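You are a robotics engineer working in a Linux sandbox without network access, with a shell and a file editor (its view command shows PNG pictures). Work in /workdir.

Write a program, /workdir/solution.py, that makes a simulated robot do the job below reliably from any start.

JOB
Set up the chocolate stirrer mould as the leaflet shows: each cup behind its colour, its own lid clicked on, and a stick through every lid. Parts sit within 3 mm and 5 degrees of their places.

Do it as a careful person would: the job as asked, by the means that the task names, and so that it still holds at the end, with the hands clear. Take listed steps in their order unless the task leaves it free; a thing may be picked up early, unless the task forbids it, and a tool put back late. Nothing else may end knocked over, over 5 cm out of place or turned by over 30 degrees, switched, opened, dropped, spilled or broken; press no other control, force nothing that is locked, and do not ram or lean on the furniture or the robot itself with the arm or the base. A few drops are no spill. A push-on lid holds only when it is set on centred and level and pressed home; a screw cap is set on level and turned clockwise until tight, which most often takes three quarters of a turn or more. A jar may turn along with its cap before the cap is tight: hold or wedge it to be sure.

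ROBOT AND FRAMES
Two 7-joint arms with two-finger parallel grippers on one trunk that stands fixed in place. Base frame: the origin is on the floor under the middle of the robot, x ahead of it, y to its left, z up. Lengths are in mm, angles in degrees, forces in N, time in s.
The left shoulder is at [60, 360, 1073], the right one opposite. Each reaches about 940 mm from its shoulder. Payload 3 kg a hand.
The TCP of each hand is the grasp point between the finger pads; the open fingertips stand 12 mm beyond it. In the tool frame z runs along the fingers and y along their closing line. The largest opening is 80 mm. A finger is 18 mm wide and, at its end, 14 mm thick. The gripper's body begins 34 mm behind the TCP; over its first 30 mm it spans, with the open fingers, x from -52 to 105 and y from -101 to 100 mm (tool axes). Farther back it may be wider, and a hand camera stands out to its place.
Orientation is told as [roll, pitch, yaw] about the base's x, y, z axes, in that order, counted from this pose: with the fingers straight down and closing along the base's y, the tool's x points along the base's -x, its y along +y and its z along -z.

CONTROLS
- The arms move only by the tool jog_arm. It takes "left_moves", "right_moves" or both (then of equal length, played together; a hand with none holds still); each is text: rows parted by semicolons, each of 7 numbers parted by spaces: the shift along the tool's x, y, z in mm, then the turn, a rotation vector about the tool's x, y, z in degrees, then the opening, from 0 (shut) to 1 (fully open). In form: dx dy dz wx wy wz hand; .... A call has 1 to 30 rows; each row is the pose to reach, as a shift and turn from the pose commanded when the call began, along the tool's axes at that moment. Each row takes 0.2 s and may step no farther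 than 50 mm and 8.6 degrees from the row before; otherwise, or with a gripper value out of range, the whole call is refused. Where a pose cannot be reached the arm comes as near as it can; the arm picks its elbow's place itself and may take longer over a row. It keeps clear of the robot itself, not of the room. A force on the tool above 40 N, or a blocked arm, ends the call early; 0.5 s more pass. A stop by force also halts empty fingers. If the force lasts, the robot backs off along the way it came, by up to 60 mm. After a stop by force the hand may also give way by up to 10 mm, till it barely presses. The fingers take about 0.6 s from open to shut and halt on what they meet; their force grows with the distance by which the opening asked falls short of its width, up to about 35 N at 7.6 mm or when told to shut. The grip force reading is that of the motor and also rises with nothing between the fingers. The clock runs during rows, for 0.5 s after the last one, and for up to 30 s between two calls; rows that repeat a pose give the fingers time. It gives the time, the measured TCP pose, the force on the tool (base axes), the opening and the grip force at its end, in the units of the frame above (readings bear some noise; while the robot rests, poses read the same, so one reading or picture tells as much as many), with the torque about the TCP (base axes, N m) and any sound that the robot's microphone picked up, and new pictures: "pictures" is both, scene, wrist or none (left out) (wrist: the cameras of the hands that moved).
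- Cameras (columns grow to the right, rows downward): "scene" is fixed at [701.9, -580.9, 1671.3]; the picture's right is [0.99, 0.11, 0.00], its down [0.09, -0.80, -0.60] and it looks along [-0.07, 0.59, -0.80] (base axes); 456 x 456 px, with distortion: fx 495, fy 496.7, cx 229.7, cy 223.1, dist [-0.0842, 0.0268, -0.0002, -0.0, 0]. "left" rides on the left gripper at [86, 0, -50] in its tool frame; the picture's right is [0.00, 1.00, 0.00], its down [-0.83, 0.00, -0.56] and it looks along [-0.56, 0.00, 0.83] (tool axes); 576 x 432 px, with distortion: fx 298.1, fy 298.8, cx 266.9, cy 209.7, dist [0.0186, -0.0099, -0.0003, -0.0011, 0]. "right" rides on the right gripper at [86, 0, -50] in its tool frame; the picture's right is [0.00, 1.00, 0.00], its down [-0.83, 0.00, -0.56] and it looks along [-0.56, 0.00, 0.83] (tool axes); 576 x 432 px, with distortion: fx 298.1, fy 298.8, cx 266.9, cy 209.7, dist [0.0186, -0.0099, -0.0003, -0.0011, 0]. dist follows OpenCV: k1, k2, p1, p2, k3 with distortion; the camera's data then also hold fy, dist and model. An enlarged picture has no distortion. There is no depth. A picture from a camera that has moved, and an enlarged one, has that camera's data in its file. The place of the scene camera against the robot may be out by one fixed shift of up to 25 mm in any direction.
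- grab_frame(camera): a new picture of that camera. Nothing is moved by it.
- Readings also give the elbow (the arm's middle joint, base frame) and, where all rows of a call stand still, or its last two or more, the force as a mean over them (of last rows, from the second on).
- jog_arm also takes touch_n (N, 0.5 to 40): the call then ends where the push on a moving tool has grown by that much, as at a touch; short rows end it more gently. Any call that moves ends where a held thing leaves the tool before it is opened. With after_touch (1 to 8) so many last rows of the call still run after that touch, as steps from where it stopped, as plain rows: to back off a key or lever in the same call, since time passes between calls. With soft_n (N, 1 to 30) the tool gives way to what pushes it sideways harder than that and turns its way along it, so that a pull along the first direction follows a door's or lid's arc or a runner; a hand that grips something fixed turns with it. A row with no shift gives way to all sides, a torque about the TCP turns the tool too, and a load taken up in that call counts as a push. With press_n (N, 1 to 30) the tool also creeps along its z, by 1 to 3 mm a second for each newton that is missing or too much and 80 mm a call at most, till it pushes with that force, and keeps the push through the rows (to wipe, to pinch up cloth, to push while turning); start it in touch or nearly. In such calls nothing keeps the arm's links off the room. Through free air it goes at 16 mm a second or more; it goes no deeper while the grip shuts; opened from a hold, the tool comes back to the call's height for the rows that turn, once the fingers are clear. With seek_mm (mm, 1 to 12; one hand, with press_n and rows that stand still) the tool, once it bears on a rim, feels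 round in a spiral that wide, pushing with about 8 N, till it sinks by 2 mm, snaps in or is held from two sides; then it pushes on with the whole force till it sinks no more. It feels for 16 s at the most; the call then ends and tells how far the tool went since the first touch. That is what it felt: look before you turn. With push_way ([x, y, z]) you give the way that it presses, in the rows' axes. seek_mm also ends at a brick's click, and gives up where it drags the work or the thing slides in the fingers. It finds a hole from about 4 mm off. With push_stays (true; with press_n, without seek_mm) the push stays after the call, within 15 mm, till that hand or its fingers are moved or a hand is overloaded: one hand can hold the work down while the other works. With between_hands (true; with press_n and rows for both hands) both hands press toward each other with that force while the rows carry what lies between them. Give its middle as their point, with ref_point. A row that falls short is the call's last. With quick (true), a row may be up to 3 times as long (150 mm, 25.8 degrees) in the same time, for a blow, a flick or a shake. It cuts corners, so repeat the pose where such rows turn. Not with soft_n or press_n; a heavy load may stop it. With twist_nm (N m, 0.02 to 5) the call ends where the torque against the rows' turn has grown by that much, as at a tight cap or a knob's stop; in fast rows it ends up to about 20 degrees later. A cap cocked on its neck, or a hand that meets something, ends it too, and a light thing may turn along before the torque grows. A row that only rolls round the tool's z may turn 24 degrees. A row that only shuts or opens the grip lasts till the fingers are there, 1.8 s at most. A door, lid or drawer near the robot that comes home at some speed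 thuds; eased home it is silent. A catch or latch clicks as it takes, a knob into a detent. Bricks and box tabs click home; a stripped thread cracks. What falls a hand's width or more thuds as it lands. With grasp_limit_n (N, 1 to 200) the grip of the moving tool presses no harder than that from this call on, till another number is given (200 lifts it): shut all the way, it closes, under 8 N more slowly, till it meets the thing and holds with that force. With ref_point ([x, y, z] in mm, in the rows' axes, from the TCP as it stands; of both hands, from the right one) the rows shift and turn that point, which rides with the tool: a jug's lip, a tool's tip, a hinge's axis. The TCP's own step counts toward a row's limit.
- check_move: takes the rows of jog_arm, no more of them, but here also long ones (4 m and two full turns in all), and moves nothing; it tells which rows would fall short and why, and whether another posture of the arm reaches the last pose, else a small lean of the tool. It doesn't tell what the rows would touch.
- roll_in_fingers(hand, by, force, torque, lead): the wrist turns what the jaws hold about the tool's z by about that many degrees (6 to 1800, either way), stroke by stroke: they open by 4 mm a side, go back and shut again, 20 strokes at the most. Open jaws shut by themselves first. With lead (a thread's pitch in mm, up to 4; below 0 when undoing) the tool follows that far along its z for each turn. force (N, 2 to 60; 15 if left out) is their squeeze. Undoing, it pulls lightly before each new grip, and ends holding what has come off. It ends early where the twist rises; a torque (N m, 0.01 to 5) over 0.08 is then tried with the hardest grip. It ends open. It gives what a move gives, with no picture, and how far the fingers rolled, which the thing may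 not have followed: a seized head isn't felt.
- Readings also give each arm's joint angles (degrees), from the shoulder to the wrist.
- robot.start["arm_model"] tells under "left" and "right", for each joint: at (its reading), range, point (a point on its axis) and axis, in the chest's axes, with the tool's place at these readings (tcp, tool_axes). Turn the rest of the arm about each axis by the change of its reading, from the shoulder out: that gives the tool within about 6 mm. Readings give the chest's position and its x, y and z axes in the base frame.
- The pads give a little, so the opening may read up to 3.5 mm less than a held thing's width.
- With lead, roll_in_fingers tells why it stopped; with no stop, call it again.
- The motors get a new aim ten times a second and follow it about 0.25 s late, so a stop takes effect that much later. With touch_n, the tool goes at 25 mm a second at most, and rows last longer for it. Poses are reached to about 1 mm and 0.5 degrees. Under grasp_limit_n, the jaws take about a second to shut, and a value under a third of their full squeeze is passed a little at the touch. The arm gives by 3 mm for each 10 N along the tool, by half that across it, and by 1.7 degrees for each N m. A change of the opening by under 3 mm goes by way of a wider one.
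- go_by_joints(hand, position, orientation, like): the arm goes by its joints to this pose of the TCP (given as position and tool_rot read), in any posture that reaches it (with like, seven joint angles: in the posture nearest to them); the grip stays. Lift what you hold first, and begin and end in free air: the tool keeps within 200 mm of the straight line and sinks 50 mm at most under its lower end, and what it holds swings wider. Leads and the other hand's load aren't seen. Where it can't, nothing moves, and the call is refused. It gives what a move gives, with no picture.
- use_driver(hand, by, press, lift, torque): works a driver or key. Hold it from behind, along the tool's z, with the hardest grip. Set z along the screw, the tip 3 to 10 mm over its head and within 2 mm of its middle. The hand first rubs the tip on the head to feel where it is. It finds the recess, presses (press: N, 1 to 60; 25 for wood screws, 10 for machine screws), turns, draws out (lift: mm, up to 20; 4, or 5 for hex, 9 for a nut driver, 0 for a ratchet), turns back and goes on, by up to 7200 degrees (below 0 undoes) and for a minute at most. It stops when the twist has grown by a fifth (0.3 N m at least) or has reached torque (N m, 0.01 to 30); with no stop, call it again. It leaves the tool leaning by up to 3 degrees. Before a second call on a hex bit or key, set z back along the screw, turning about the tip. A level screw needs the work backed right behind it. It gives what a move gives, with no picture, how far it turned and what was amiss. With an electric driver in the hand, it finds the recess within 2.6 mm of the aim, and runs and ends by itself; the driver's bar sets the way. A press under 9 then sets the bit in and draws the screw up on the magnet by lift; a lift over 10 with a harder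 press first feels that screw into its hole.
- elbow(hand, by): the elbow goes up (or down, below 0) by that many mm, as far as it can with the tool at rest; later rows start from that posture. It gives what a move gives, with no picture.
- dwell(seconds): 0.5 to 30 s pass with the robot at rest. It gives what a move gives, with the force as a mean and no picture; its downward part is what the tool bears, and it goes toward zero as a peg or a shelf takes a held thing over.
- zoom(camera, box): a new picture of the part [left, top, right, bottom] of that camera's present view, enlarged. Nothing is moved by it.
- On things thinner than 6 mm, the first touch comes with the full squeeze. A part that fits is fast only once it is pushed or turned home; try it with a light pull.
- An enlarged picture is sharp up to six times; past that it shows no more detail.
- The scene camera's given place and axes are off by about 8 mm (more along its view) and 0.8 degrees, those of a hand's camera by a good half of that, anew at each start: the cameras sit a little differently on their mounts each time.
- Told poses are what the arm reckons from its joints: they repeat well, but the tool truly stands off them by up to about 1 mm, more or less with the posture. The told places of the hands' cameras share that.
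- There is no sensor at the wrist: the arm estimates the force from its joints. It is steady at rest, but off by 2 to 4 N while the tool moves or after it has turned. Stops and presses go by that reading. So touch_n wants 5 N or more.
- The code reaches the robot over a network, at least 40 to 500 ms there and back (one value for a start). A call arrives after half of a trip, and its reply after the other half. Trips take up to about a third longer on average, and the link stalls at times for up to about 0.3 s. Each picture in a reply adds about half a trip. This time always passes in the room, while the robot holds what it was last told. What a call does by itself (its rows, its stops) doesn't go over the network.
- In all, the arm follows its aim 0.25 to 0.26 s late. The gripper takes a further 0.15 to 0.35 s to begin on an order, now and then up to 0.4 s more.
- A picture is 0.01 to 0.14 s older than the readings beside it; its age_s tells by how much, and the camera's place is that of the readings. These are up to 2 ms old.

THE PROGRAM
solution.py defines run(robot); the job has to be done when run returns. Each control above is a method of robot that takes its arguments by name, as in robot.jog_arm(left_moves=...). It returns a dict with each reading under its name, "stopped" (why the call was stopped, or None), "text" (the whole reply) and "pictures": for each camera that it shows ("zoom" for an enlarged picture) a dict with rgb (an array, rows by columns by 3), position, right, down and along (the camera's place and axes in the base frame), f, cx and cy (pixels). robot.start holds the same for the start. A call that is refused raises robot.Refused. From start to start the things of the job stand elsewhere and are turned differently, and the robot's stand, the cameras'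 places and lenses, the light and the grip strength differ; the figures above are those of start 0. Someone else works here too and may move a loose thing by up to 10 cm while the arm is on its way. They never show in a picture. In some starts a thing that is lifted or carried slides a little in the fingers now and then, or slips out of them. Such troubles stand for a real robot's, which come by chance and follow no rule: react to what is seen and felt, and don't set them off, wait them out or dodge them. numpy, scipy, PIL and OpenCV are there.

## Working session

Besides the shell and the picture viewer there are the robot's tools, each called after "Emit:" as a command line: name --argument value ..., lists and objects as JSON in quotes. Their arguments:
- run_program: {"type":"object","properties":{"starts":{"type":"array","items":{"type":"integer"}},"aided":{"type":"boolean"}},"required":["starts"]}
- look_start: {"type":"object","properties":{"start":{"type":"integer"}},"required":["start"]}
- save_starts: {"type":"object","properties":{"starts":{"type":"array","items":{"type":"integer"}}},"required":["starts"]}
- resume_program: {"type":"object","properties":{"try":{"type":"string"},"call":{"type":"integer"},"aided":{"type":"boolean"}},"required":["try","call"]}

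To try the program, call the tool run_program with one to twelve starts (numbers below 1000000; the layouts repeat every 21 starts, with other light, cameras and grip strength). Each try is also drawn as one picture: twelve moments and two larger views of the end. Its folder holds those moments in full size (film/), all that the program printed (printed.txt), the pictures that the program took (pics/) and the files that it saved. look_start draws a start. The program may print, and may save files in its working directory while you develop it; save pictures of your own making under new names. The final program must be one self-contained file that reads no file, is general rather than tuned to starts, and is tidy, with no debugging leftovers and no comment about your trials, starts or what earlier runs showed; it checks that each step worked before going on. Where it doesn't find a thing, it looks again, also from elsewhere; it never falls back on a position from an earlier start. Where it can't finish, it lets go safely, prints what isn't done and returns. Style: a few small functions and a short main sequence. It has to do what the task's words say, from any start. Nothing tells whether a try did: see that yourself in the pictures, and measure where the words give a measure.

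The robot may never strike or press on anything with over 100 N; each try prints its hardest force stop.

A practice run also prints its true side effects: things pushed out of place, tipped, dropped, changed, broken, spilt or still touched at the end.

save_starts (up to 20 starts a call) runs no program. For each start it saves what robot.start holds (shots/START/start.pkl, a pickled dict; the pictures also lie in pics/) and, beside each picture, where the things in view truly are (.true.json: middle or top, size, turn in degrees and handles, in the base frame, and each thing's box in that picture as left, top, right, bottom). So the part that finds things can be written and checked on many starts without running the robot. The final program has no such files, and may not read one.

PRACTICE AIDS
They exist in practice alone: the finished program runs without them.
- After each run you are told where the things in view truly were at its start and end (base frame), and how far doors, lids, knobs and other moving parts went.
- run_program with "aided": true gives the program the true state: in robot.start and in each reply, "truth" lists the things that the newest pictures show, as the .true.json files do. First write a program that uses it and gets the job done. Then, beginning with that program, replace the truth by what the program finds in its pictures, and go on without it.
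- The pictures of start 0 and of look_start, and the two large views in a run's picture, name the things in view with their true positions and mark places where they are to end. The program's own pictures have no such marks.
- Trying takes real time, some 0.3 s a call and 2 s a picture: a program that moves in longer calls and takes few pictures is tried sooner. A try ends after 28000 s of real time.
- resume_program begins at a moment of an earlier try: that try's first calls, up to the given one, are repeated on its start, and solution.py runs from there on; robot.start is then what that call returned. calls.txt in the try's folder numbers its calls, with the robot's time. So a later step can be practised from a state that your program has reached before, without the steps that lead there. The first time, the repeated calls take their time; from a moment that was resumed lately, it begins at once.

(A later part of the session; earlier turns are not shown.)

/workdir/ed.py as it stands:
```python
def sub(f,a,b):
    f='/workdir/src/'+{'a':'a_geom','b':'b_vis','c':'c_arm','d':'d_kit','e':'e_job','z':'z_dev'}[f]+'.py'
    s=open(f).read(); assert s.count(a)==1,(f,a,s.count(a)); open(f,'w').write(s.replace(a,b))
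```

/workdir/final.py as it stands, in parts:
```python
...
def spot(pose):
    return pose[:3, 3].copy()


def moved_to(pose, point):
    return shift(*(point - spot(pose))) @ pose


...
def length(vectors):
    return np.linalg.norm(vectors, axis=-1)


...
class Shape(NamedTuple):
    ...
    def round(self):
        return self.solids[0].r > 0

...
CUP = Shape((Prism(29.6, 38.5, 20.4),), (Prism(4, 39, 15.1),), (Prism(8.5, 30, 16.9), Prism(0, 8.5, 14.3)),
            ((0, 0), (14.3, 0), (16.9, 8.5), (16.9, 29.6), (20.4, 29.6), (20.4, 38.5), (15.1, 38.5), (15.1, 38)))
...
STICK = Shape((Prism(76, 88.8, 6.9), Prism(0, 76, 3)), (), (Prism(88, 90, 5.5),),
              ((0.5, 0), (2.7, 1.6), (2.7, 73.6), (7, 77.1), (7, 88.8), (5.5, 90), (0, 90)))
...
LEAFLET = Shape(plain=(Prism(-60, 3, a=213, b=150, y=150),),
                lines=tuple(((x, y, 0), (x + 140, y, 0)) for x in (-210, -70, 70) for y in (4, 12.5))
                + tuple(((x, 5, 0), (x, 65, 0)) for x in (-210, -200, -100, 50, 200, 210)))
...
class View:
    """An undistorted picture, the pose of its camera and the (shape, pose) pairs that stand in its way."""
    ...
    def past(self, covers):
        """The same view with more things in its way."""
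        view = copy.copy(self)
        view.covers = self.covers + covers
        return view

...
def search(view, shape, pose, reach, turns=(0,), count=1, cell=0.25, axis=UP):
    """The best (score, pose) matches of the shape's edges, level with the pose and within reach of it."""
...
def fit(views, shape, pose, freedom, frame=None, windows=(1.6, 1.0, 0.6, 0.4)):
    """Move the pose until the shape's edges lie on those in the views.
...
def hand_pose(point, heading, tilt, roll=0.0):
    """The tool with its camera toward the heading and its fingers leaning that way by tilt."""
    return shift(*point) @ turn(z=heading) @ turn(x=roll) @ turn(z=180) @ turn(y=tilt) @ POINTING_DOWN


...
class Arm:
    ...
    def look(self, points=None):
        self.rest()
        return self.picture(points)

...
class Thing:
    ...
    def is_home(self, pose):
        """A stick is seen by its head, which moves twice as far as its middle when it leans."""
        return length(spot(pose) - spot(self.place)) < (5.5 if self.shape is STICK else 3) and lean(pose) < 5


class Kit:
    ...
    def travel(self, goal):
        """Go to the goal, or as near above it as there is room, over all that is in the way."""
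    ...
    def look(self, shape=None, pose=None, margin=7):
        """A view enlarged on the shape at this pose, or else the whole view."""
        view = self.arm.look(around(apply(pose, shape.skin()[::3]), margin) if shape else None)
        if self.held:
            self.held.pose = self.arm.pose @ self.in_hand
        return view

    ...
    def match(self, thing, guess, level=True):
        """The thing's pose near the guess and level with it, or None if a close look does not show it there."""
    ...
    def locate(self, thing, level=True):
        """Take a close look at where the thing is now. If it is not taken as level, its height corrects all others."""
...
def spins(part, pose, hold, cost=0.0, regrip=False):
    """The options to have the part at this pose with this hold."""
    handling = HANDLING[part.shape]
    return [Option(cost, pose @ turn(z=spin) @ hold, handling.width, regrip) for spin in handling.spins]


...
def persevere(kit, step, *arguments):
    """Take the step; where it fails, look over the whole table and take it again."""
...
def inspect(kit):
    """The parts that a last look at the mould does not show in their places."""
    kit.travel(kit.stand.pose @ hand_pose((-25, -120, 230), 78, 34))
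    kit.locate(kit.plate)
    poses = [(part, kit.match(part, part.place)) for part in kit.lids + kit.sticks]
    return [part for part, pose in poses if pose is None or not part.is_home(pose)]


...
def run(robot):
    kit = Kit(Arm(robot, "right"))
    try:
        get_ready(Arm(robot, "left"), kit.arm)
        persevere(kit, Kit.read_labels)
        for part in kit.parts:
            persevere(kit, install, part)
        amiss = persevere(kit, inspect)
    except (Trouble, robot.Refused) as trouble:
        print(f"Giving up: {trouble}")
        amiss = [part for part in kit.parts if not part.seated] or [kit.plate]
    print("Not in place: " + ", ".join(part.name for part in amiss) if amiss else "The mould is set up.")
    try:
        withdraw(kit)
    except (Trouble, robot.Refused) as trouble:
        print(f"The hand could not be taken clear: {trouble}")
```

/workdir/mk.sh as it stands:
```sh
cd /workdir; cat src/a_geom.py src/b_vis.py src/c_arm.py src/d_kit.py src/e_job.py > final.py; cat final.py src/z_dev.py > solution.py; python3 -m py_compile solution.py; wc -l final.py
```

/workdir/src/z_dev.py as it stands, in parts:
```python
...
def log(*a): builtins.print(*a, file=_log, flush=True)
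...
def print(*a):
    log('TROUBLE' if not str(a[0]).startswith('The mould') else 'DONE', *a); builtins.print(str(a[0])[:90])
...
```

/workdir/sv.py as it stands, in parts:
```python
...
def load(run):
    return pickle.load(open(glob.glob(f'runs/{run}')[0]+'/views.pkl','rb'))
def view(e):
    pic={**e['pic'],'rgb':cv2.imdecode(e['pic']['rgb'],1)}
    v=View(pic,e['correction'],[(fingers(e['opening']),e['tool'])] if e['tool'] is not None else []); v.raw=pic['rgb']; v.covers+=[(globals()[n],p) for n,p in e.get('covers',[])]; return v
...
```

```bash
cd /workdir && for s in 7 10 1 14 23; do echo == $s; grep -v '^   #' runs/053_start$s/log.txt | sed -n '2,40p' | awk '/^table/{exit} {print}' | grep -E 'CUP|STICK' | cut -c1-120; done; cat sv.py
```

```text
== 7
    match v9 CUP [583.  -78.4 849.3] d [-0.9 -0.8 -0.3] lean 0.1 su 0.99/0.99 n2
    match v10 CUP [ 885.  -124.1  849.6] d [ 4.7 -2.1  0.1] lean 0.3 su 0.28/0.21 n2
    match v11 CUP [ 639.1 -128.   849.2] d [ 9.7  4.8 -0.3] lean 0.7 su 0.84/0.37 n2
    match v12 CUP [ 703.3 -323.9  849.5] d [4.2 9.3 0. ] lean 0.1 su 0.16/0.09 n2
    match v13 CUP [711.8 280.9 849.6] d [ 0.8 -2.7  0. ] lean 0.6 su 0.81/0.79 n2
    match v14 CUP [ 639.1 -127.9  849.2] d [-1.1 -1.1 -0.3] lean 0.6 su 0.85/0.84 n2
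    match v15 CUP [522.8 -20.4 849.5] d [ 0.2 -0.4 -0. ] lean 0.4 su 0.93/0.93 n2
    match v20 STICK [585.3 105.4 855.5] d [-0.3  0.6 -0. ] lean 0.3 su 0.79/0.79 n2
    match v21 STICK [623.6 127.2 855.5] d [-0.2  0.8 -0. ] lean 0.3 su 0.84/0.82 n2
    match v22 STICK [561.6 147.2 855.5] d [-0.4  0.7 -0.1] lean 0.4 su 0.79/0.78 n2
    match v23 STICK [600.  168.8 855.5] d [-0.3  0.6 -0.1] lean 0.4 su 0.81/0.80 n2
== 10
    match v9 CUP [564.5 -95.8 850.1] d [-0.6 -1.1 -0. ] lean 0.3 su 0.96/0.96 n2
    match v10 CUP [ 845.3 -131.8  850.2] d [ 4.3 -2.3  0.1] lean 0.2 su 0.30/0.27 n2
    match v11 CUP [ 620.3 -144.   849.9] d [ 7.3  8.3 -0.3] lean 0.1 su 0.82/0.22 n2
    match v12 CUP [ 699.  -331.5  850.2] d [-0.4 -0.4  0. ] lean 0.1 su 0.14/0.14 n2
    match v13 CUP [642.9 190.  850.2] d [-0.1  0.2 -0. ] lean 0.3 su 0.23/0.23 n2
    match v14 CUP [732.2 255.8 850.2] d [-0.9 -4.7  0. ] lean 0.5 su 0.16/0.13 n2
    match v15 CUP [ 845.3 -131.9  850.2] d [-7.7 -3.6  0. ] lean 0.2 su 0.32/0.10 n2
    match v16 CUP [666.1 107.7 850.2] d [0.3 0.7 0. ] lean 0.1 su 0.15/0.15 n2
    match v17 CUP [892.1 -57.8 850.2] d [-6.5  4.4 -0. ] lean 0.1 su 0.17/0.14 n2
    match v18 CUP [596.1  -1.6 865.4] d [-0.8 -0.3 -0.1] lean 79.9 su 0.37/0.35 n2
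    match v19 CUP [665.2 -65.4 865.5] d [ 0.2  0.3 -0. ] lean 84.8 su 0.48/0.48 n2
    match v20 CUP [631.3 -33.  865.5] d [-0.2  0.7 -0. ] lean 84.8 su 0.47/0.47 n2
    match v21 CUP [699.4 -98.  865.5] d [ 0.9 -0.8 -0. ] lean 84.8 su 0.48/0.48 n2
    match v22 CUP [596.4  -1.8 865.5] d [-0.1 -0.9 -0.1] lean 80.2 su 0.37/0.37 n2
    match v23 CUP [631.3 -33.  865.5] d [-0.4  1.  -0. ] lean 84.8 su 0.49/0.49 n2
    match v24 CUP [664.5 -66.7 865.6] d [ 0.2 -1.3  0.1] lean 80.3 su 0.36/0.36 n2
    match v25 CUP [652.7  54.9 865.5] d [-1.  -1.7  0. ] lean 80.8 su 0.22/0.16 n2
    match v26 CUP [590.3 -11.6 888.5] d [ 3.6 -2.1 -0.2] lean 178.8 su 0.41/0.38 n2
    match v27 CUP [ 689.3 -105.9  888.5] d [-1.8  2.  -0.2] lean 178.9 su 0.49/0.30 n2
    match v28 CUP [623.6 -43.3 888.3] d [ 2.2 -1.4 -0.3] lean 178.5 su 0.52/0.32 n2
    match v29 CUP [656.5 -74.7 888.5] d [ 0.3  0.8 -0.2] lean 179.8 su 0.44/0.44 n2
    match v30 CUP [903.7  16.6 888.7] d [6.2 5.6 0. ] lean 178.9 su 0.17/0.14 n2
    match v31 CUP [ 853.4 -134.6  888.7] d [-3.2 -3.9  0. ] lean 179.6 su 0.27/0.11 n2
    match v32 CUP [727.5 270.5 888.7] d [-9.1 -9.2 -0. ] lean 179.5 su 0.08/0.07 n2
    match v33 CUP [794.6 149.2 888.7] d [ 6.4 -1.   0. ] lean 179.2 su 0.24/0.09 n2
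    match v34 CUP [ 620.2 -144.   849.9] d [-1.2 -1.3 -0.3] lean 0.2 su 0.82/0.80 n2
    match v35 CUP [489.9 -17.5 850.3] d [-0.8 -0.8  0.1] lean 0.6 su 0.97/0.97 n2
    match v40 STICK [517.3  48.9 856.1] d [-0.3  0.2 -0. ] lean 0.4 su 0.82/0.82 n2
    match v41 STICK [547.3  81.2 856.2] d [-0.4  0.4 -0. ] lean 0.4 su 0.79/0.79 n2
    match v42 STICK [482.3  81.6 856.1] d [-0.3  0.1 -0. ] lean 0.5 su 0.79/0.79 n2
    match v43 STICK [512.2 113.8 856.1] d [-0.4  0.2 -0. ] lean 0.5 su 0.82/0.82 n2
== 1
    match v9 CUP [557.8 -94.5 850.1] d [-0.2 -0.9 -0.1] lean 0.3 su 0.94/0.93 n2
    match v10 CUP [488.9  83.3 850.4] d [-0.6 -0.7  0.1] lean 0.3 su 0.94/0.93 n2
    match v11 CUP [ 617.  -148.5  850. ] d [-0.9 -0.9 -0.3] lean 0.1 su 0.82/0.82 n2
    match v12 CUP [ 755.2 -242.3  850.3] d [ 1.7 -4.7  0. ] lean 0.1 su 0.28/0.25 n2
    match v13 CUP [926.9 -22.5 888.7] d [ 7.7 -9.3 -0. ] lean 179.5 su 0.17/0.07 n2
    match v14 CUP [ 762.4 -252.9  888.7] d [ 1.7 -4.4 -0.1] lean 178.9 su 0.23/0.18 n2
    match v15 CUP [788.6 100.9 888.8] d [-0.9 -5.9 -0. ] lean 179.5 su 0.18/0.11 n2
    match v16 CUP [ 762.5 -253.   888.7] d [-4.2  6.2 -0. ] lean 179.3 su 0.24/0.12 n2
    match v21 STICK [589.3  91.7 856.2] d [-0.3  0.8 -0. ] lean 0.4 su 0.91/0.91 n2
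    match v22 STICK [617.6 124.8 856.2] d [-0.3  0.3 -0. ] lean 0.3 su 0.83/0.83 n2
    match v23 STICK [552.8 121.9 856.2] d [-0.1  0.2 -0. ] lean 0.2 su 0.81/0.81 n2
    match v24 STICK [580.9 155.5 856.2] d [-0.2  0.1 -0. ] lean 0.2 su 0.81/0.81 n2
    match v27 CUP [471.1   8.6 850.1] d [-0.8 -1.  -0.1] lean 0.1 su 0.91/0.89 n2
== 14
    match v9 CUP [589.2 -36.4 848.7] d [-1.  -1.1 -0. ] lean 0.1 su 1.00/1.00 n2
    match v10 CUP [522.1 100.2 848.7] d [-0.9 -1.3 -0. ] lean 0.5 su 0.92/0.92 n2
    match v11 CUP [627.7 -89.1 848.6] d [-0.8 -1.  -0.1] lean 0.1 su 0.92/0.92 n2
    match v12 CUP [ 756.9 -183.1  848.8] d [ 1.1 -3.8  0. ] lean 0.0 su 0.25/0.18 n2
    match v13 CUP [497.4  22.1 848.9] d [-0.4 -0.2  0.1] lean 0.8 su 0.88/0.88 n2
    match v18 STICK [594.5 157.7 854.7] d [-0.2  1.3 -0.1] lean 0.3 su 0.77/0.74 n2
    match v19 STICK [627.2 186.4 854.7] d [-0.3  0.6 -0. ] lean 0.3 su 0.80/0.80 n2
    match v20 STICK [562.4 192.7 854.7] d [-0.2  0.5 -0. ] lean 0.3 su 0.81/0.81 n2
    match v21 STICK [534.1 207.7 851.7] d [-0.6 -0.5  0.1] lean 88.1 su 0.50/0.50 n2
    match v22 STICK [813.4 169.2 851.4] d [-1.1 -2.1 -0.1] lean 86.5 su 0.55/0.53 n2
    match v23 STICK [761.9  -8.1 851.6] d [3.  2.3 0. ] lean 86.9 su 0.40/0.17 n2
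    match v24 STICK [708.8 277.3 851.7] d [4.9 7.3 0.1] lean 88.6 su 0.63/0.52 n2
    match v25 STICK [802.1 195.4 851.6] d [-1.1 -0.1  0. ] lean 87.4 su 0.56/0.37 n2
    match v26 STICK [ 756.8 -115.2  851.6] d [-0.6  0.5  0. ] lean 87.0 su 0.55/0.08 n2
    match v27 STICK [797.5 -48.9 851.6] d [-1.7 -3.7  0. ] lean 86.9 su 0.31/0.29 n2
    match v28 STICK [725.6  20.4 851.6] d [ 0.5  0.9 -0. ] lean 87.0 su 0.41/0.41 n2
    match v31 STICK [595.7 222.3 854.7] d [ 0.2  0.7 -0. ] lean 0.1 su 0.82/0.82 n2
== 23
    match v9 CUP [ 533.5 -108.3  849.3] d [-1.  -1.  -0.2] lean 0.4 su 0.95/0.95 n2
    match v10 CUP [ 821.5 -196.5  849.5] d [ 3.8 -3.9  0. ] lean 0.1 su 0.28/0.21 n2
    match v11 CUP [739.2 255.3 849.5] d [-1.7 -3.3 -0. ] lean 0.4 su 0.28/0.16 n2
    match v12 CUP [ 592.9 -165.2  849.5] d [-6.3 -9.8 -0. ] lean 0.1 su 0.34/0.15 n2
    match v13 CUP [694.6 197.8 849.5] d [-0.7 -3.3 -0. ] lean 0.3 su 0.20/0.17 n2
    match v14 CUP [346.1 -42.6 849.5] d [0.  1.1 0. ] lean 0.1 su 0.14/0.14 n2
    match v15 CUP [ 673.7 -355.7  849.5] d [ 4.9  9.6 -0. ] lean 0.1 su 0.17/0.12 n2
    match v16 CUP [378.9  -6.1 849.5] d [0.5 0.4 0. ] lean 0.4 su 0.16/0.16 n2
    match v17 CUP [771.7   8.2 849.5] d [-2.7 -3.2  0. ] lean 0.2 su 0.16/0.15 n2
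    match v18 CUP [577.7 -32.4 864.8] d [ 0.6 -1.5 -0. ] lean 80.9 su 0.52/0.51 n2
    match v19 CUP [610.8 -65.5 864.8] d [ 0.2 -1.2 -0. ] lean 81.0 su 0.53/0.53 n2
    match v20 CUP [644.2 -98.9 864.8] d [-0.8  0.1  0. ] lean 81.0 su 0.55/0.36 n2
    match v21 CUP [577.6 -32.5 864.9] d [-0.3 -0.6  0. ] lean 80.9 su 0.51/0.51 n2
    match v22 CUP [ 677.5 -132.1  864.9] d [ 0.  -0.8  0. ] lean 80.9 su 0.53/0.53 n2
    match v23 CUP [610.9 -65.6 864.9] d [-0.6 -1.1  0. ] lean 80.9 su 0.54/0.54 n2
    match v24 CUP [644.2 -98.8 864.9] d [-0.7  0.1  0. ] lean 81.0 su 0.45/0.45 n2
    match v25 CUP [ 677.5 -132.1  864.9] d [ 0.3 -0.7  0. ] lean 80.9 su 0.54/0.53 n2
    match v26 CUP [570.5 -42.4 887.8] d [ 3.6 -1.  -0.2] lean 178.5 su 0.46/0.46 n2
    match v27 CUP [603.3 -74.5 887.9] d [ 2.8  0.4 -0.1] lean 179.0 su 0.53/0.53 n2
    match v28 CUP [ 668.  -139.1  887.8] d [-0.9  3.  -0.2] lean 178.5 su 0.51/0.46 n2
    match v29 CUP [ 635.5 -107.   887.9] d [ 0.2  1.5 -0.1] lean 179.9 su 0.51/0.44 n2
    match v30 CUP [ 833.2 -203.2  887.9] d [ 2.3 -4.7 -0.1] lean 178.9 su 0.26/0.16 n2
    match v31 CUP [857.8 -44.2 888. ] d [-7.9 -7.7 -0. ] lean 179.2 su 0.14/0.07 n2
    match v32 CUP [698.7 221.3 888. ] d [-0.2  1.   0. ] lean 179.9 su 0.10/0.10 n2
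    match v33 CUP [357.6   3.2 888. ] d [0.7 1.3 0. ] lean 179.9 su 0.16/0.16 n2
    match v34 CUP [ 593.1 -167.   849.3] d [-0.2 -0.8 -0.2] lean 0.1 su 0.81/0.81 n2
    match v35 CUP [437.4 -52.5 849.3] d [ 0.1 -0.3 -0.2] lean 0.7 su 0.94/0.94 n2
    match v40 STICK [497.6  62.6 855.5] d [-0.4  0.4 -0. ] lean 0.2 su 0.72/0.72 n2
    match v41 STICK [528.   94.2 855.5] d [-0.4  0.3 -0. ] lean 0.3 su 0.77/0.77 n2
    match v42 STICK [463.   95.7 855.5] d [-0.4  0.2 -0. ] lean 0.3 su 0.80/0.80 n2
    match v43 STICK [493.4 127.5 855.5] d [-0.5  0.3 -0. ] lean 0.3 su 0.81/0.80 n2
import sys,pickle,glob
from PIL import Image, ImageDraw
exec(open('src/a_geom.py').read()+open('src/b_vis.py').read())
def load(run):
    return pickle.load(open(glob.glob(f'runs/{run}')[0]+'/views.pkl','rb'))
def view(e):
    pic={**e['pic'],'rgb':cv2.imdecode(e['pic']['rgb'],1)}
    v=View(pic,e['correction'],[(fingers(e['opening']),e['tool'])] if e['tool'] is not None else []); v.raw=pic['rgb']; v.covers+=[(globals()[n],p) for n,p in e.get('covers',[])]; return v
if __name__=='__main__':
    V=load(sys.argv[1]); n=int(sys.argv[2]); ims=[]
    for k in map(int,sys.argv[3:]):
        v=view(V[k]); im=v.raw.copy()
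        for nm,p0,p,su in V[k]['fits']:
            if nm=='PADS': continue
            P=apply(p,globals()[nm].edges(p,v.eye)[0])
            for u in v.project(P[v.shows(P)]): cv2.circle(im,(int(u[0]*16),int(u[1]*16)),10,(0,0,255) if su>.5 else (255,0,255),-1,cv2.LINE_AA,4)
        i=Image.fromarray(im); ImageDraw.Draw(i).text((3,3),str(k),fill=(255,255,0)); ims.append(i)
    im=Image.new('RGB',(576*n,436*((len(ims)+n-1)//n)))
    for k,i in enumerate(ims): im.paste(i,((k%n)*576,(k//n)*436))
    if n>3: im=im.resize((im.width*3//n,im.height*3//n),Image.LANCZOS)
    im.save('pics/m1.png')
```

```bash
cd /workdir && python3 sv.py '053_start7' 2 5 13 11 14
```

```text
(no output)
```

View /workdir/pics/m1.png

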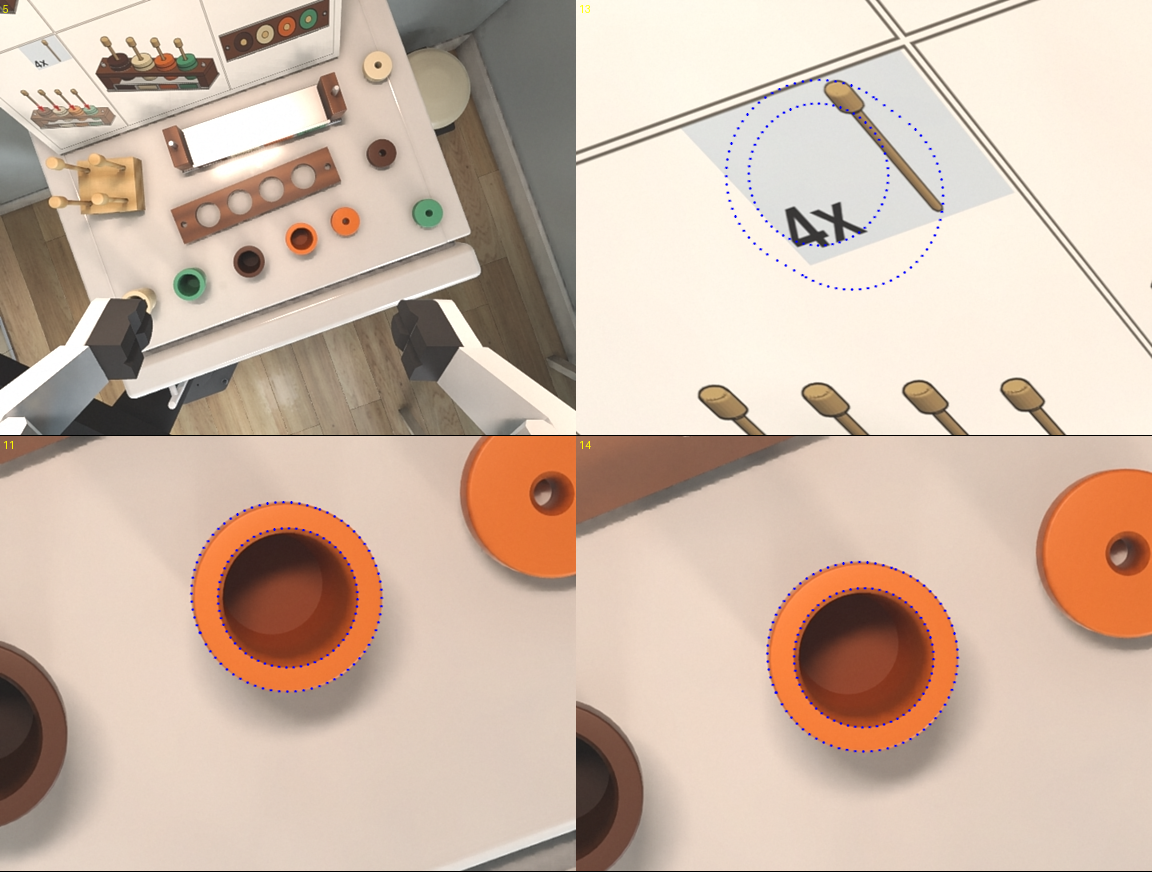

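```bash
cd /workdir && cat > t10.py <<'E'
from sv import *
V=load('053_start7')
for k in (5,9,10,11,12,13,14,15,16,17,20,21):
    v=view(V[k]); print(k,'grain %.2f'%v.grain,[ (n,round(su,2)) for n,_,_,su in V[k]['fits']], v.raw[200:204,100:104,:].reshape(-1,3).std(0).round(2), v.raw[200,100])
E
python3 t10.py
```

```text
5 grain 0.72 [] [18.53 16.29 13.55] [253 211 153]
9 grain 0.40 [('CUP', np.float64(0.99))] [0.78 0.71 0.66] [225 207 191]
10 grain 0.41 [('CUP', np.float64(0.28))] [0.56 0.7  0.5 ] [212 193 177]
11 grain 0.41 [('CUP', np.float64(0.84))] [1.06 0.6  0.75] [233 212 195]
12 grain 0.46 [('CUP', np.float64(0.16))] [0.61 0.61 0.63] [207 189 175]
13 grain 0.00 [('CUP', np.float64(0.81))] [0.61 0.75 0.75] [254 245 232]
14 grain 0.42 [('CUP', np.float64(0.85))] [0.63 0.71 0.48] [238 217 201]
15 grain 0.39 [('CUP', np.float64(0.93))] [0.78 0.93 0.92] [233 214 198]
16 grain 0.38 [('LID', np.float64(0.95))] [0.61 0.58 0.56] [244 222 205]
17 grain 0.41 [('LID', np.float64(0.99))] [0.87 0.75 0.77] [198 180 166]
20 grain 0.48 [('STICK', np.float64(0.79))] [1.45 1.31 1.13] [200 157 102]
21 grain 0.47 [('STICK', np.float64(0.84))] [0.5  0.61 0.43] [221 203 189]
```

```bash
cd /workdir && cat > t10.py <<'E'
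from sv import *
import os
for d in sorted(glob.glob('runs/0[1-5]*_start*')):
    if d.split('/')[1][:3] in ('016','017','018','036','053') and os.path.exists(d+'/views.pkl'):
        V=pickle.load(open(d+'/views.pkl','rb'))
        g=[View({**e['pic'],'rgb':cv2.imdecode(e['pic']['rgb'],1)},np.eye(4)).grain for e in V[::4]]
        print(d[5:],np.percentile(g,[0,10,50]).round(2),end='; ')
E
python3 t10.py
```

```text
016_start10 [0.4  0.45 0.55]; 016_start18 [0.4  0.44 0.52]; 016_start4 [0.39 0.43 0.52]; 016_start6 [0.37 0.46 0.52]; 016_start8 [0.37 0.4  0.52]; 016_start9 [0.18 0.46 0.52]; 017_start11 [0.43 0.46 0.59]; 017_start12 [0.4  0.46 0.55]; 017_start13 [0.43 0.51 0.55]; 017_start14 [0.52 0.55 0.69]; 017_start15 [0.52 0.56 0.69]; 017_start16 [0.41 0.49 0.55]; 017_start17 [0.42 0.48 0.6 ]; 017_start19 [0.37 0.4  0.52]; 018_start21 [0.42 0.52 0.59]; 018_start22 [0.52 0.56 0.71]; 018_start23 [0.4  0.4  0.53]; 018_start24 [0.4  0.41 0.52]; 018_start25 [0.4  0.5  0.56]; 018_start26 [0.39 0.42 0.52]; 018_start27 [0.44 0.45 0.56]; 018_start28 [0.46 0.54 0.62]; 018_start29 [0.41 0.5  0.55]; 018_start30 [0.   0.44 0.53]; 018_start38 [0.42 0.52 0.61]; 018_start39 [0.43 0.52 0.65]; 036_start18 [0.37 0.43 0.52]; 036_start23 [0.4  0.4  0.52]; 036_start25 [0.4  0.49 0.56]; 036_start30 [0.   0.44 0.53]; 036_start4 [0.39 0.43 0.53]; 036_start9 [0.   0.43 0.52]; 053_start1 [0.43 0.48 0.58]; 053_start10 [0.37 0.44 0.54]; 053_start14 [0.52 0.55 0.68]; 053_start23 [0.37 0.45 0.55]; 053_start5 [0.54 0.56 0.7 ]; 053_start7 [0.37 0.41 0.52]; 
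```

```bash
cd /workdir && python3 - <<'E'
from ed import sub
sub('b','self.grain = np.median(length(np.diff(self.lab[::3], axis=1)))','self.grain = max(np.median(length(np.diff(self.lab[::3], axis=1))), 0.4)')
sub('d','''            view = self.look()
            if self.table.pose is None and self.arm.calibrated:''','''            view = self.look().past([] if self.leaflet.pose is None else [(LEAFLET, self.leaflet.pose)])
            if self.table.pose is None and self.arm.calibrated:''')
E
sh mk.sh; cat > t10.py <<'E'
from sv import *
V=load('053_start7')
for k in (9,13,14):
    v=view(V[k]); n,p0,p,su=V[k]['fits'][0]
    print(k,su,fit([v],CUP,p,(3,3,.5,1,1,0))[1])
E
python3 t10.py; python3 -m pyflakes final.py 2>&1 | head; awk 'length>120' final.py
```

```text
1275 final.py
9 0.9925373134328358 0.9925373134328358
13 0.8142857142857143 0.17142857142857143
14 0.8507462686567164 0.8582089552238806
python3.13: No module named pyflakes
```

```bash
cd /workdir && python3 - <<'E'
from ed import sub
sub('d','poses = [moved_to(self.stand.pose, np.r_','poses = [moved_to(self.table.pose, np.r_')
sub('e','''                   for cost, place in spots for spin in handling.spins[::5] if drop < handling.drop]''','''                   for cost, place in spots for spin in handling.spins if spin % 15 == 0 and drop < handling.drop]''')
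sub('c','''        low[1] = 0
''','''        low[1] = 0
        guess = np.clip(guess, low, high)
''')
E
sh mk.sh; for s in 1 5 7 10 14 23; do grep 'TRUTH stick \[' runs/053_start$s/log.txt | grep -oE '\([0-9.-]+, [0-9.-]+, 919.0, 0, [0-9]+\)' | tr '\n' ' '; echo; done; ls runs/053_start1; cat runs/053_start1/printed.txt
```

```text
1276 final.py
(775.0, -56.0, 919.0, 0, 0) (741.0, -22.0, 919.0, 0, 0) (709.0, 12.0, 919.0, 0, 0) (709.0, 13.0, 919.0, 0, 0) (675.0, 47.0, 919.0, 0, 0) 
(819.0, -70.0, 919.0, 0, 0) (784.0, -37.0, 919.0, 0, 0) (784.0, -38.0, 919.0, 0, 0) (750.0, -5.0, 919.0, 0, 0) (819.0, -71.0, 919.0, 0, 0) (716.0, 28.0, 919.0, 0, 2) 
(803.0, -57.0, 919.0, 0, 0) (770.0, -22.0, 919.0, 0, 0) (771.0, -22.0, 919.0, 0, 0) (737.0, 12.0, 919.0, 0, 0) (738.0, 13.0, 919.0, 0, 4) (705.0, 48.0, 919.0, 0, 0) 
(767.0, -46.0, 919.0, 0, 0) (738.0, -7.0, 919.0, 0, 0) (710.0, 31.0, 919.0, 0, 0) (681.0, 70.0, 919.0, 0, 1) 
(797.0, -6.0, 919.0, 0, 0) (761.0, 26.0, 919.0, 0, 0) (727.0, 59.0, 919.0, 0, 0) (796.0, -5.0, 919.0, 0, 0) (725.0, 59.0, 919.0, 0, 2) (761.0, 27.0, 919.0, 0, 0) (690.0, 91.0, 919.0, 0, 0) 
(737.0, -65.0, 919.0, 0, 0) (700.0, -34.0, 919.0, 0, 1) (699.0, -33.0, 919.0, 0, 0) (663.0, -3.0, 919.0, 0, 0) (625.0, 27.0, 919.0, 0, 3) 
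calls.txt
film
film.png
log.txt
pics
printed.txt
solution.py
states.pkl
views.pkl
The mould is set up.
```

```bash
cd /workdir && cat > t11.py <<'E'
import glob,re,collections,os
C=collections.Counter()
for d in sorted(glob.glob('runs/0*_start*')):
    if not os.path.exists(d+'/log.txt') or int(d[5:8])<14: continue
    T=open(d+'/log.txt').read()
    if 'DONE' not in T: continue
    S=[]
    for l in T.split('\n'):
        if 'TRUTH stick [' in l:
            for s in eval(l.split('stick',1)[1]):
                if 917<=s[2]<=921:
                    S=[t for t in S if abs(t[0]-s[0])+abs(t[1]-s[1])>12]+[s]
    for s in S: C[s[4]]+=1
    if any(s[4]>=3 for s in S): print(d,S)
print(sorted(C.items()))
E
python3 t11.py; grep -n -A32 '> pick stick for the cream lid' runs/053_start7/log.txt | cut -c1-190 | tail -22; grep -A12 -n '> inspect' runs/053_start7/log.txt | cut -c1-150; grep HOME runs/053_start7/log.txt | tail -4
```

```text
runs/037_start23 [(737.0, -65.0, 919.0, 0, 0), (662.0, -3.0, 919.0, 0, 0), (700.0, -34.0, 919.0, 0, 0), (626.0, 27.0, 919.0, 0, 3)]
runs/053_start23 [(737.0, -65.0, 919.0, 0, 0), (699.0, -33.0, 919.0, 0, 0), (663.0, -3.0, 919.0, 0, 0), (625.0, 27.0, 919.0, 0, 3)]
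runs/053_start7 [(803.0, -57.0, 919.0, 0, 0), (771.0, -22.0, 919.0, 0, 0), (738.0, 13.0, 919.0, 0, 4), (705.0, 48.0, 919.0, 0, 0)]
[(0, 168), (1, 2), (2, 3), (3, 2), (4, 1)]
648-      TRUTH stick block [(593.0, 139.0, 864.0, -60.0, 0)]
649-      TRUTH stick [(624.0, 129.0, 931.0, 0, 0)]
650-    check_grip v152 STICK [626.2 130.2 883.2] d [ 1.3  1.7 -2.4] lean 2.9 su 0.97/0.74 n3
651-> put cpu 124
652-   #536 jog t 768.8 [700.5, -8.5, 1030.7] [0.3, 17.2, -151.5] F [0.8, -2.1, -2.0] op 13.5 q [-15, 39, 56, 92, -42, 52, -157]  
653-      TRUTH stick [(698.0, -9.0, 986.0, 0, 3)]
654-      TRUTH stick [(698.0, -9.0, 985.0, 0, 3)]
655-    match v153 LID [736.5  11.1 903.2] d [-0.5  0.2  0. ] lean 0.3 su 0.90/0.87 n2
656-    check_grip v154 STICK [694.5 -12.4 938.3] d [-3.2 -2.7  0.3] lean 3.3 su 0.99/0.76 n2
657-   #540 jog t 772.8 [738.0, 12.2, 1019.0] [-0.1, 20.5, -152.1] F [-1.5, 0.4, -2.0] op 13.5 q [-9, 46, 52, 83, -45, 50, -156]  
658-      TRUTH stick [(738.0, 13.0, 974.0, 0, 0)]
659-    check_grip v155 STICK [736.6  11.8 926.5] d [-0.   0.5 -0. ] lean 0.2 su 0.97/0.97 n1
660-   #543 jog t 775.1 [737.9, 12.1, 1011.9] [-0.1, 20.5, -152.1] F [0.0, 0.9, -0.2] op 13.5 q [-9, 46, 51, 83, -46, 50, -156]  
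661-      TRUTH stick [(738.0, 13.0, 967.0, 0, 0)]
662-      TRUTH stick [(738.0, 13.0, 966.0, 0, 0)]
663-   #545 jog t 780.0 [737.4, 11.9, 966.7] [0.4, 20.5, -151.9] F [-0.3, -0.8, 0.2] op 13.5 q [-7, 48, 48, 85, -48, 45, -154] {'touch_n': 10} 
664-      TRUTH stick [(737.0, 12.0, 922.0, 0, 0), (771.0, -22.0, 919.0, 0, 0)]
665-      TRUTH cream cup [(737.0, 12.0, 889.0, 0, 0)]
666-      TRUTH cream lid [(737.0, 12.0, 910.0, 0, 0)]
667-> let_go cpu 125
668-   #546 jog t 782.0 [737.4, 11.8, 966.8] [0.4, 20.5, -151.9] F [0.1, -0.9, 0.3] op 21.5 q [-7, 48, 48, 85, -48, 45, -154]  
669-      TRUTH stick [(737.0, 12.0, 919.0, 0, 0)]
722:> inspect cpu 128
723-   #579 jog t 829.4 [648.4, -69.5, 1079.9] [0.0, 33.8, -148.7] F [1.9, -1.0, 1.2] op 21.8 q [-45, 21, 73, 120, -39, 23, -159]  
724-    match v164 PLATE [753.   -5.8 889.7] d [ 0.1 -0.2 -0.3] lean 0.0 su 0.96/0.96 n2
725-    match v165 LID [802.9 -58.1 903.2] d [0.7 0.2 0. ] lean 0.5 su 0.98/0.98 n2
726-    match v166 LID [770.3 -23.1 902.9] d [ 0.9  0.2 -0.2] lean 0.4 su 0.96/0.94 n2
727-    match v167 LID [736.8  11.7 902.9] d [ 0.3  0.  -0.3] lean 0.1 su 0.94/0.94 n2
728-    match v168 LID [704.3  46.8 902.8] d [ 0.7  0.2 -0.4] lean 0.4 su 0.99/0.99 n2
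729-    match v169 STICK [802.9 -58.4 874.1] d [ 0.7 -0.2 -0. ] lean 0.3 su 0.75/0.75 n2
730-    match v170 STICK [771.4 -22.8 874. ] d [ 2.1  0.5 -0.1] lean 0.7 su 0.97/0.88 n2
731-    match v171 STICK [738.3  12.4 874.1] d [ 1.8  0.8 -0.1] lean 1.9 su 0.85/0.40 n2
732-    match v172 STICK [704.5  47.3 874.1] d [ 0.9  0.6 -0.1] lean 0.4 su 0.83/0.83 n2
733-HOME green lid [0.3 0.7 0. ] lean 0.0
734-HOME orange lid [0.5 0.8 0. ] lean 0.0
HOME stick for the green lid [0.3 0.5 0. ] lean 0.0
HOME stick for the orange lid [0.4 1.3 0. ] lean 0.0
HOME stick for the cream lid [3.1 1.2 0. ] lean 0.0
HOME stick for the brown lid [0.6 0.7 0. ] lean 0.0
```

```bash
cd /workdir && sed -n '668,700p' runs/053_start7/log.txt | cut -c1-190; echo; grep -n -A42 '> pick stick for the brown lid' runs/053_start23/log.txt | cut -c1-190 | tail -28; grep -h 'HOME stick' runs/0[1-5]*/log.txt | python3 -c "
import sys,re,numpy as np
v=[np.hypot(*map(float,re.search(r'\[(.*)\]',l)[1].split()[:2])) for l in sys.stdin]
v=np.array(v);print(len(v),np.percentile(v,[50,90,95,99,100]).round(1))"; python3 - <<'E'
import json,glob
f=sorted(glob.glob('/workdir/shots/0/*.true.json')+glob.glob('/workdir/shots/0/pics/*.true.json'))[0]
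for t in json.load(open(f)):
    if 'stick' in t['name'] or 'lid' in t['name']: print(t); 
E
```

```text
   #546 jog t 782.0 [737.4, 11.8, 966.8] [0.4, 20.5, -151.9] F [0.1, -0.9, 0.3] op 21.5 q [-7, 48, 48, 85, -48, 45, -154]  
      TRUTH stick [(737.0, 12.0, 919.0, 0, 0)]
   #547 jog t 783.2 [737.6, 11.2, 991.6] [0.4, 20.4, -151.9] F [-1.6, -0.6, 0.2] op 21.5 q [-8, 47, 50, 84, -47, 48, -155]  
   #548 jog t 785.3 [698.4, -9.8, 1006.9] [0.4, 20.5, -151.9] F [1.1, 0.9, -0.1] op 21.5 q [-16, 39, 55, 96, -46, 45, -153]  
    match v156 STICK [737.   11.  874.1] d [ 0.6 -0.1 -0.1] lean 0.5 su 1.00/1.00 n2
HOME stick for the cream lid [0.5 1.1 0. ] lean 0.0
HOME stick for the cream lid [0.5 1.1 0. ] lean 0.0
HOME stick for the cream lid [0.5 1.1 0. ] lean 0.0
HOME stick for the cream lid [0.5 1.1 0. ] lean 0.0
HOME stick for the cream lid [0.5 1.1 0. ] lean 0.0
> pick stick for the brown lid cpu 125
PLAN pick cost 0 heading 41 tilt 20 roll 0 w 14 regrip 0 gaps [12. 12. 12.]
   #551 jog t 790.4 [550.9, 75.5, 1005.8] [0.1, 20.1, -138.5] F [-1.1, 0.3, -1.4] op 23.5 q [-18, 30, 64, 114, -45, 38, -151]  
    match v157 STICK [585.4 105.8 855.8] d [-0.3  0.6 -0.2] lean 0.9 su 0.98/0.98 n2
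   #554 jog t 794.5 [586.1, 106.6, 968.4] [0.0, 19.6, -138.6] F [-0.1, -0.1, -1.0] op 23.5 q [-7, 40, 55, 103, -50, 40, -150]  
    match v158 STICK [585.9 106.6 855.7] d [-0.3 -0.3 -0.3] lean 0.6 su 0.84/0.84 n2
   #557 jog t 798.6 [585.9, 107.8, 946.9] [0.1, 20.1, -138.5] F [-1.0, -1.4, 1.8] op 23.5 q [-5, 41, 53, 104, -52, 38, -148] {'touch_n': 10} 
   #558 jog t 799.5 [586.2, 106.9, 946.0] [0.1, 20.1, -138.6] F [-1.3, -1.0, 1.3] op 23.5 q [-5, 41, 53, 104, -52, 38, -148]  
   #560 jog t 802.8 [586.7, 106.9, 946.0] [-0.1, 20.2, -138.6] F [-1.5, -1.3, 1.1] op 13.5 q [-5, 41, 53, 103, -52, 38, -148] {'grasp_limit_n': 12} 
      TRUTH stick [(586.0, 107.0, 901.0, 0, 1)]
   #561 jog t 804.2 [586.6, 107.0, 976.3] [-0.1, 20.1, -138.6] F [-0.4, 0.8, -0.5] op 13.5 q [-7, 39, 56, 103, -49, 40, -150]  
      TRUTH stick [(586.0, 107.0, 931.0, 0, 1)]
      TRUTH stick [(585.0, 108.0, 931.0, 0, 1)]
    check_grip v159 STICK [584.7 106.2 884.1] d [-1.5 -1.1 -1.8] lean 0.4 su 0.97/0.76 n4
> put cpu 127
   #564 jog t 808.5 [667.0, 23.8, 1028.5] [0.3, 20.1, -148.5] F [-1.4, 0.2, 3.9] op 13.5 q [-15, 36, 56, 98, -43, 46, -154]  
      TRUTH stick [(666.0, 24.0, 983.0, 0, 0)]
    match v160 LID [703.6  46.9 902.9] d [ 0.1  0.9 -0.3] lean 0.1 su 0.96/0.95 n2
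    check_grip v161 STICK [665.1  22.9 936.5] d [-0.1 -0.1 -0.1] lean 0.2 su 1.00/1.00 n1
   #568 jog t 812.3 [705.3, 47.7, 1018.7] [0.3, 20.3, -149.4] F [1.1, -1.3, 1.4] op 13.5 q [-7, 44, 52, 86, -45, 50, -154]  
      TRUTH stick [(705.0, 48.0, 974.0, 0, 0)]
    check_grip v162 STICK [703.6  47.  926.9] d [-0.1  0.   0.1] lean 0.1 su 0.99/0.99 n1
   #571 jog t 814.7 [705.4, 47.6, 1010.7] [0.2, 20.4, -148.9] F [-0.9, -0.2, 1.3] op 13.5 q [-7, 44, 52, 86, -46, 49, -155]  

605-      TRUTH stick [(588.0, 1.0, 986.0, 0, 3)]
606-    match v140 LID [625.   26.7 903.4] d [ 0.4 -0.1 -0.2] lean 0.1 su 0.91/0.91 n2
607-    check_grip v141 STICK [585.2  -1.5 938.9] d [-2.9 -1.9  0.9] lean 2.6 su 0.99/0.74 n2
608-   #490 jog t 716.5 [626.5, 27.2, 1018.8] [-0.1, 20.1, -144.4] F [-0.2, 0.7, -0.9] op 13.3 q [-26, 42, 71, 105, -56, 48, -149]  
609-      TRUTH stick [(627.0, 28.0, 973.0, 0, 0)]
610-    check_grip v142 STICK [625.8  26.1 925.8] d [ 0.5 -0.2 -0. ] lean 0.2 su 0.97/0.97 n1
611-   #493 jog t 719.0 [625.5, 28.0, 1013.2] [-0.5, 20.4, -144.0] F [0.4, 1.5, -0.8] op 13.3 q [-26, 43, 71, 106, -56, 47, -149]  
612-      TRUTH stick [(626.0, 29.0, 968.0, 0, 0)]
613-   #495 jog t 721.2 [626.0, 26.9, 1012.4] [-0.4, 19.7, -144.5] F [-1.0, 1.5, -0.8] op 13.3 q [-26, 43, 71, 105, -56, 48, -149]  
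614-      TRUTH stick [(626.0, 28.0, 967.0, 0, 1)]
615-   #497 jog t 723.3 [626.1, 27.9, 1012.3] [0.0, 20.1, -143.9] F [-1.4, 1.1, -0.8] op 13.3 q [-26, 43, 71, 105, -56, 48, -149]  
616-      TRUTH stick [(626.0, 29.0, 967.0, 0, 0)]
617-   #499 jog t 725.4 [625.2, 27.6, 1012.3] [-0.5, 20.3, -144.0] F [-1.4, 1.2, -1.5] op 13.3 q [-26, 43, 71, 106, -56, 47, -149]  
618-   #501 jog t 727.6 [626.5, 27.7, 1012.6] [-0.1, 20.1, -144.4] F [-0.5, 1.7, -0.4] op 13.3 q [-26, 43, 70, 105, -56, 48, -148]  
619-      TRUTH stick [(627.0, 28.0, 967.0, 0, 0)]
620-   #503 jog t 729.7 [625.5, 27.2, 1013.8] [-0.4, 19.7, -144.0] F [-1.1, 1.1, -0.4] op 13.3 q [-26, 43, 71, 105, -55, 48, -149]  
621-      TRUTH stick [(625.0, 28.0, 968.0, 0, 1)]
622-   #505 jog t 734.8 [625.4, 27.6, 966.6] [-0.5, 20.3, -144.0] F [0.1, -0.5, -1.0] op 13.3 q [-23, 45, 66, 107, -60, 43, -146] {'touch_n': 10} 
623-      TRUTH brown cup [(625.0, 28.0, 889.0, 0, 0)]
624-      TRUTH stick [(625.0, 28.0, 921.0, 0, 1)]
625-      TRUTH brown lid [(625.0, 28.0, 910.0, 0, 0)]
626-> let_go cpu 104
627-   #506 jog t 736.8 [625.9, 27.7, 966.9] [-0.5, 20.3, -144.0] F [-0.6, -0.2, -1.7] op 21.3 q [-23, 45, 66, 107, -60, 43, -146]  
628-      TRUTH brown cup [(625.0, 27.0, 889.0, 0, 0)]
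629-      TRUTH stick [(625.0, 27.0, 919.0, 0, 3)]
630-      TRUTH brown lid [(625.0, 27.0, 910.0, 0, 0)]
631-   #507 jog t 738.2 [625.9, 27.5, 991.7] [-0.5, 20.3, -144.0] F [0.3, -1.3, -0.8] op 21.3 q [-25, 44, 68, 106, -57, 45, -148]  
632-   #508 jog t 740.2 [589.8, 1.4, 1007.0] [-0.5, 20.3, -144.0] F [0.0, -0.1, -0.5] op 21.3 q [-35, 39, 76, 116, -56, 43, -147]  
710 [1.3 2.2 2.4 2.9 3.5]Traceback (most recent call last):
  File "<stdin>", line 4, in <module>
TypeError: string indices must be integers, not 'str'
```

```bash
cd /workdir && sed -n '700,724p' runs/053_start7/log.txt | cut -c1-190; grep -h 'TRUTH stick \[' runs/0*/log.txt | grep -oE '\([0-9.-]+, [0-9.-]+, 91[89].0, 0, [0-9]+\)' | awk -F', ' '{print $5}' | sort | uniq -c
```

```text
   #571 jog t 814.7 [705.4, 47.6, 1010.7] [0.2, 20.4, -148.9] F [-0.9, -0.2, 1.3] op 13.5 q [-7, 44, 52, 86, -46, 49, -155]  
      TRUTH stick [(705.0, 48.0, 966.0, 0, 0)]
   #573 jog t 819.6 [705.2, 47.8, 966.4] [0.3, 20.4, -148.9] F [1.1, -1.7, 0.6] op 13.5 q [-6, 48, 50, 88, -50, 45, -152] {'touch_n': 10} 
      TRUTH four-hole plate [(753.0, -4.0, 895.0, -47.0, 0)]
      TRUTH brown cup [(705.0, 48.0, 889.0, 0, 0)]
      TRUTH stick [(738.0, 13.0, 919.0, 0, 4), (705.0, 48.0, 921.0, 0, 0)]
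      TRUTH cream cup [(737.0, 13.0, 889.0, 0, 0)]
      TRUTH orange cup [(771.0, -22.0, 889.0, 0, 0)]
      TRUTH brown lid [(705.0, 48.0, 910.0, 0, 0)]
      TRUTH cream lid [(737.0, 13.0, 910.0, 0, 0)]
      TRUTH orange lid [(771.0, -22.0, 910.0, 0, 0)]
> let_go cpu 128
   #574 jog t 821.5 [705.2, 47.7, 966.1] [0.2, 20.3, -148.9] F [1.1, -1.8, 0.6] op 21.8 q [-6, 48, 50, 88, -50, 45, -152]  
      TRUTH stick [(705.0, 48.0, 919.0, 0, 0)]
   #575 jog t 822.8 [705.2, 47.5, 991.4] [0.3, 20.3, -148.9] F [2.8, -0.6, -1.7] op 21.8 q [-7, 46, 52, 87, -48, 47, -153]  
   #576 jog t 824.8 [666.9, 25.0, 1006.3] [0.3, 20.3, -148.9] F [2.3, -0.1, 1.3] op 21.8 q [-14, 38, 55, 99, -46, 44, -152]  
    match v163 STICK [704.5  47.  874.1] d [ 0.9  0.1 -0.1] lean 0.6 su 1.00/1.00 n2
HOME stick for the brown lid [0.5 1.6 0. ] lean 0.0
HOME stick for the brown lid [0.5 1.6 0. ] lean 0.0
HOME stick for the brown lid [0.5 1.6 0. ] lean 0.0
HOME stick for the brown lid [0.5 1.6 0. ] lean 0.0
HOME stick for the brown lid [0.5 1.6 0. ] lean 0.0
> inspect cpu 128
   #579 jog t 829.4 [648.4, -69.5, 1079.9] [0.0, 33.8, -148.7] F [1.9, -1.0, 1.2] op 21.8 q [-45, 21, 73, 120, -39, 23, -159]  
    match v164 PLATE [753.   -5.8 889.7] d [ 0.1 -0.2 -0.3] lean 0.0 su 0.96/0.96 n2
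    260 0)
      8 1)
      4 2)
      4 3)
      1 4)
      3 54)
```

```bash
cd /workdir && python3 - <<'E'
from ed import sub
sub('d','''        """A stick is seen by its head, which moves twice as far as its middle when it leans."""
        return length(spot(pose) - spot(self.place)) < (5.5 if''','''        """A stick is seen by its head, which is that far off when it leans in its lid as much as it may."""
        return length(spot(pose) - spot(self.place)) < (4 if''')
sub('e','''    """The parts that a last look at the mould does not show in their places."""
    kit.travel(kit.stand.pose @ hand_pose((-25, -120, 230), 78, 34))
    kit.locate(kit.plate)
    poses = [(part, kit.match(part, part.place)) for part in kit.lids + kit.sticks]
    return [part for part, pose in poses if pose is None or not part.is_home(pose)]
''','''    """The parts that a look at the whole mould does not show in their places. Sticks that lean count as loose."""
    kit.travel(kit.stand.pose @ hand_pose((-25, -120, 230), 78, 34))
    kit.locate(kit.plate)
    poses = {part: kit.match(part, part.place) for part in kit.lids + kit.sticks}
    amiss = [part for part, pose in poses.items() if pose is None or not part.is_home(pose)]
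    for part in amiss:
        if part.shape is STICK and poses[part] is not None:
            part.seated, part.loose = False, poses[part]
    return amiss


def assemble(kit):
    """Install the parts in their order and put right what has shifted. Gives the parts that are still amiss."""
    for _ in range(3):
        for part in kit.parts:
            if not part.seated:
                persevere(kit, install, part)
        amiss = persevere(kit, inspect)
        if all(part.seated for part in amiss):
            break
    return amiss
''')
sub('e','''        for part in kit.parts:
            persevere(kit, install, part)
        amiss = persevere(kit, inspect)
    except''','''        amiss = assemble(kit)
    except''')
E
sh mk.sh; awk 'length>120' final.py
cat >> solution.py <<'E'
_insp = inspect; _n = [0]
def inspect(kit):
    _n[0] += 1
    keep = Thing.is_home
    if _n[0] == 1:
        todo = {kit.sticks[1]: 2, kit.sticks[2]: 2}
        def fake(s, pose):
            if todo.get(s, 0): todo[s] -= 1; return False
            return keep(s, pose)
        Thing.is_home = fake
    return _insp(kit)
E
```

```text
1290 final.py
```

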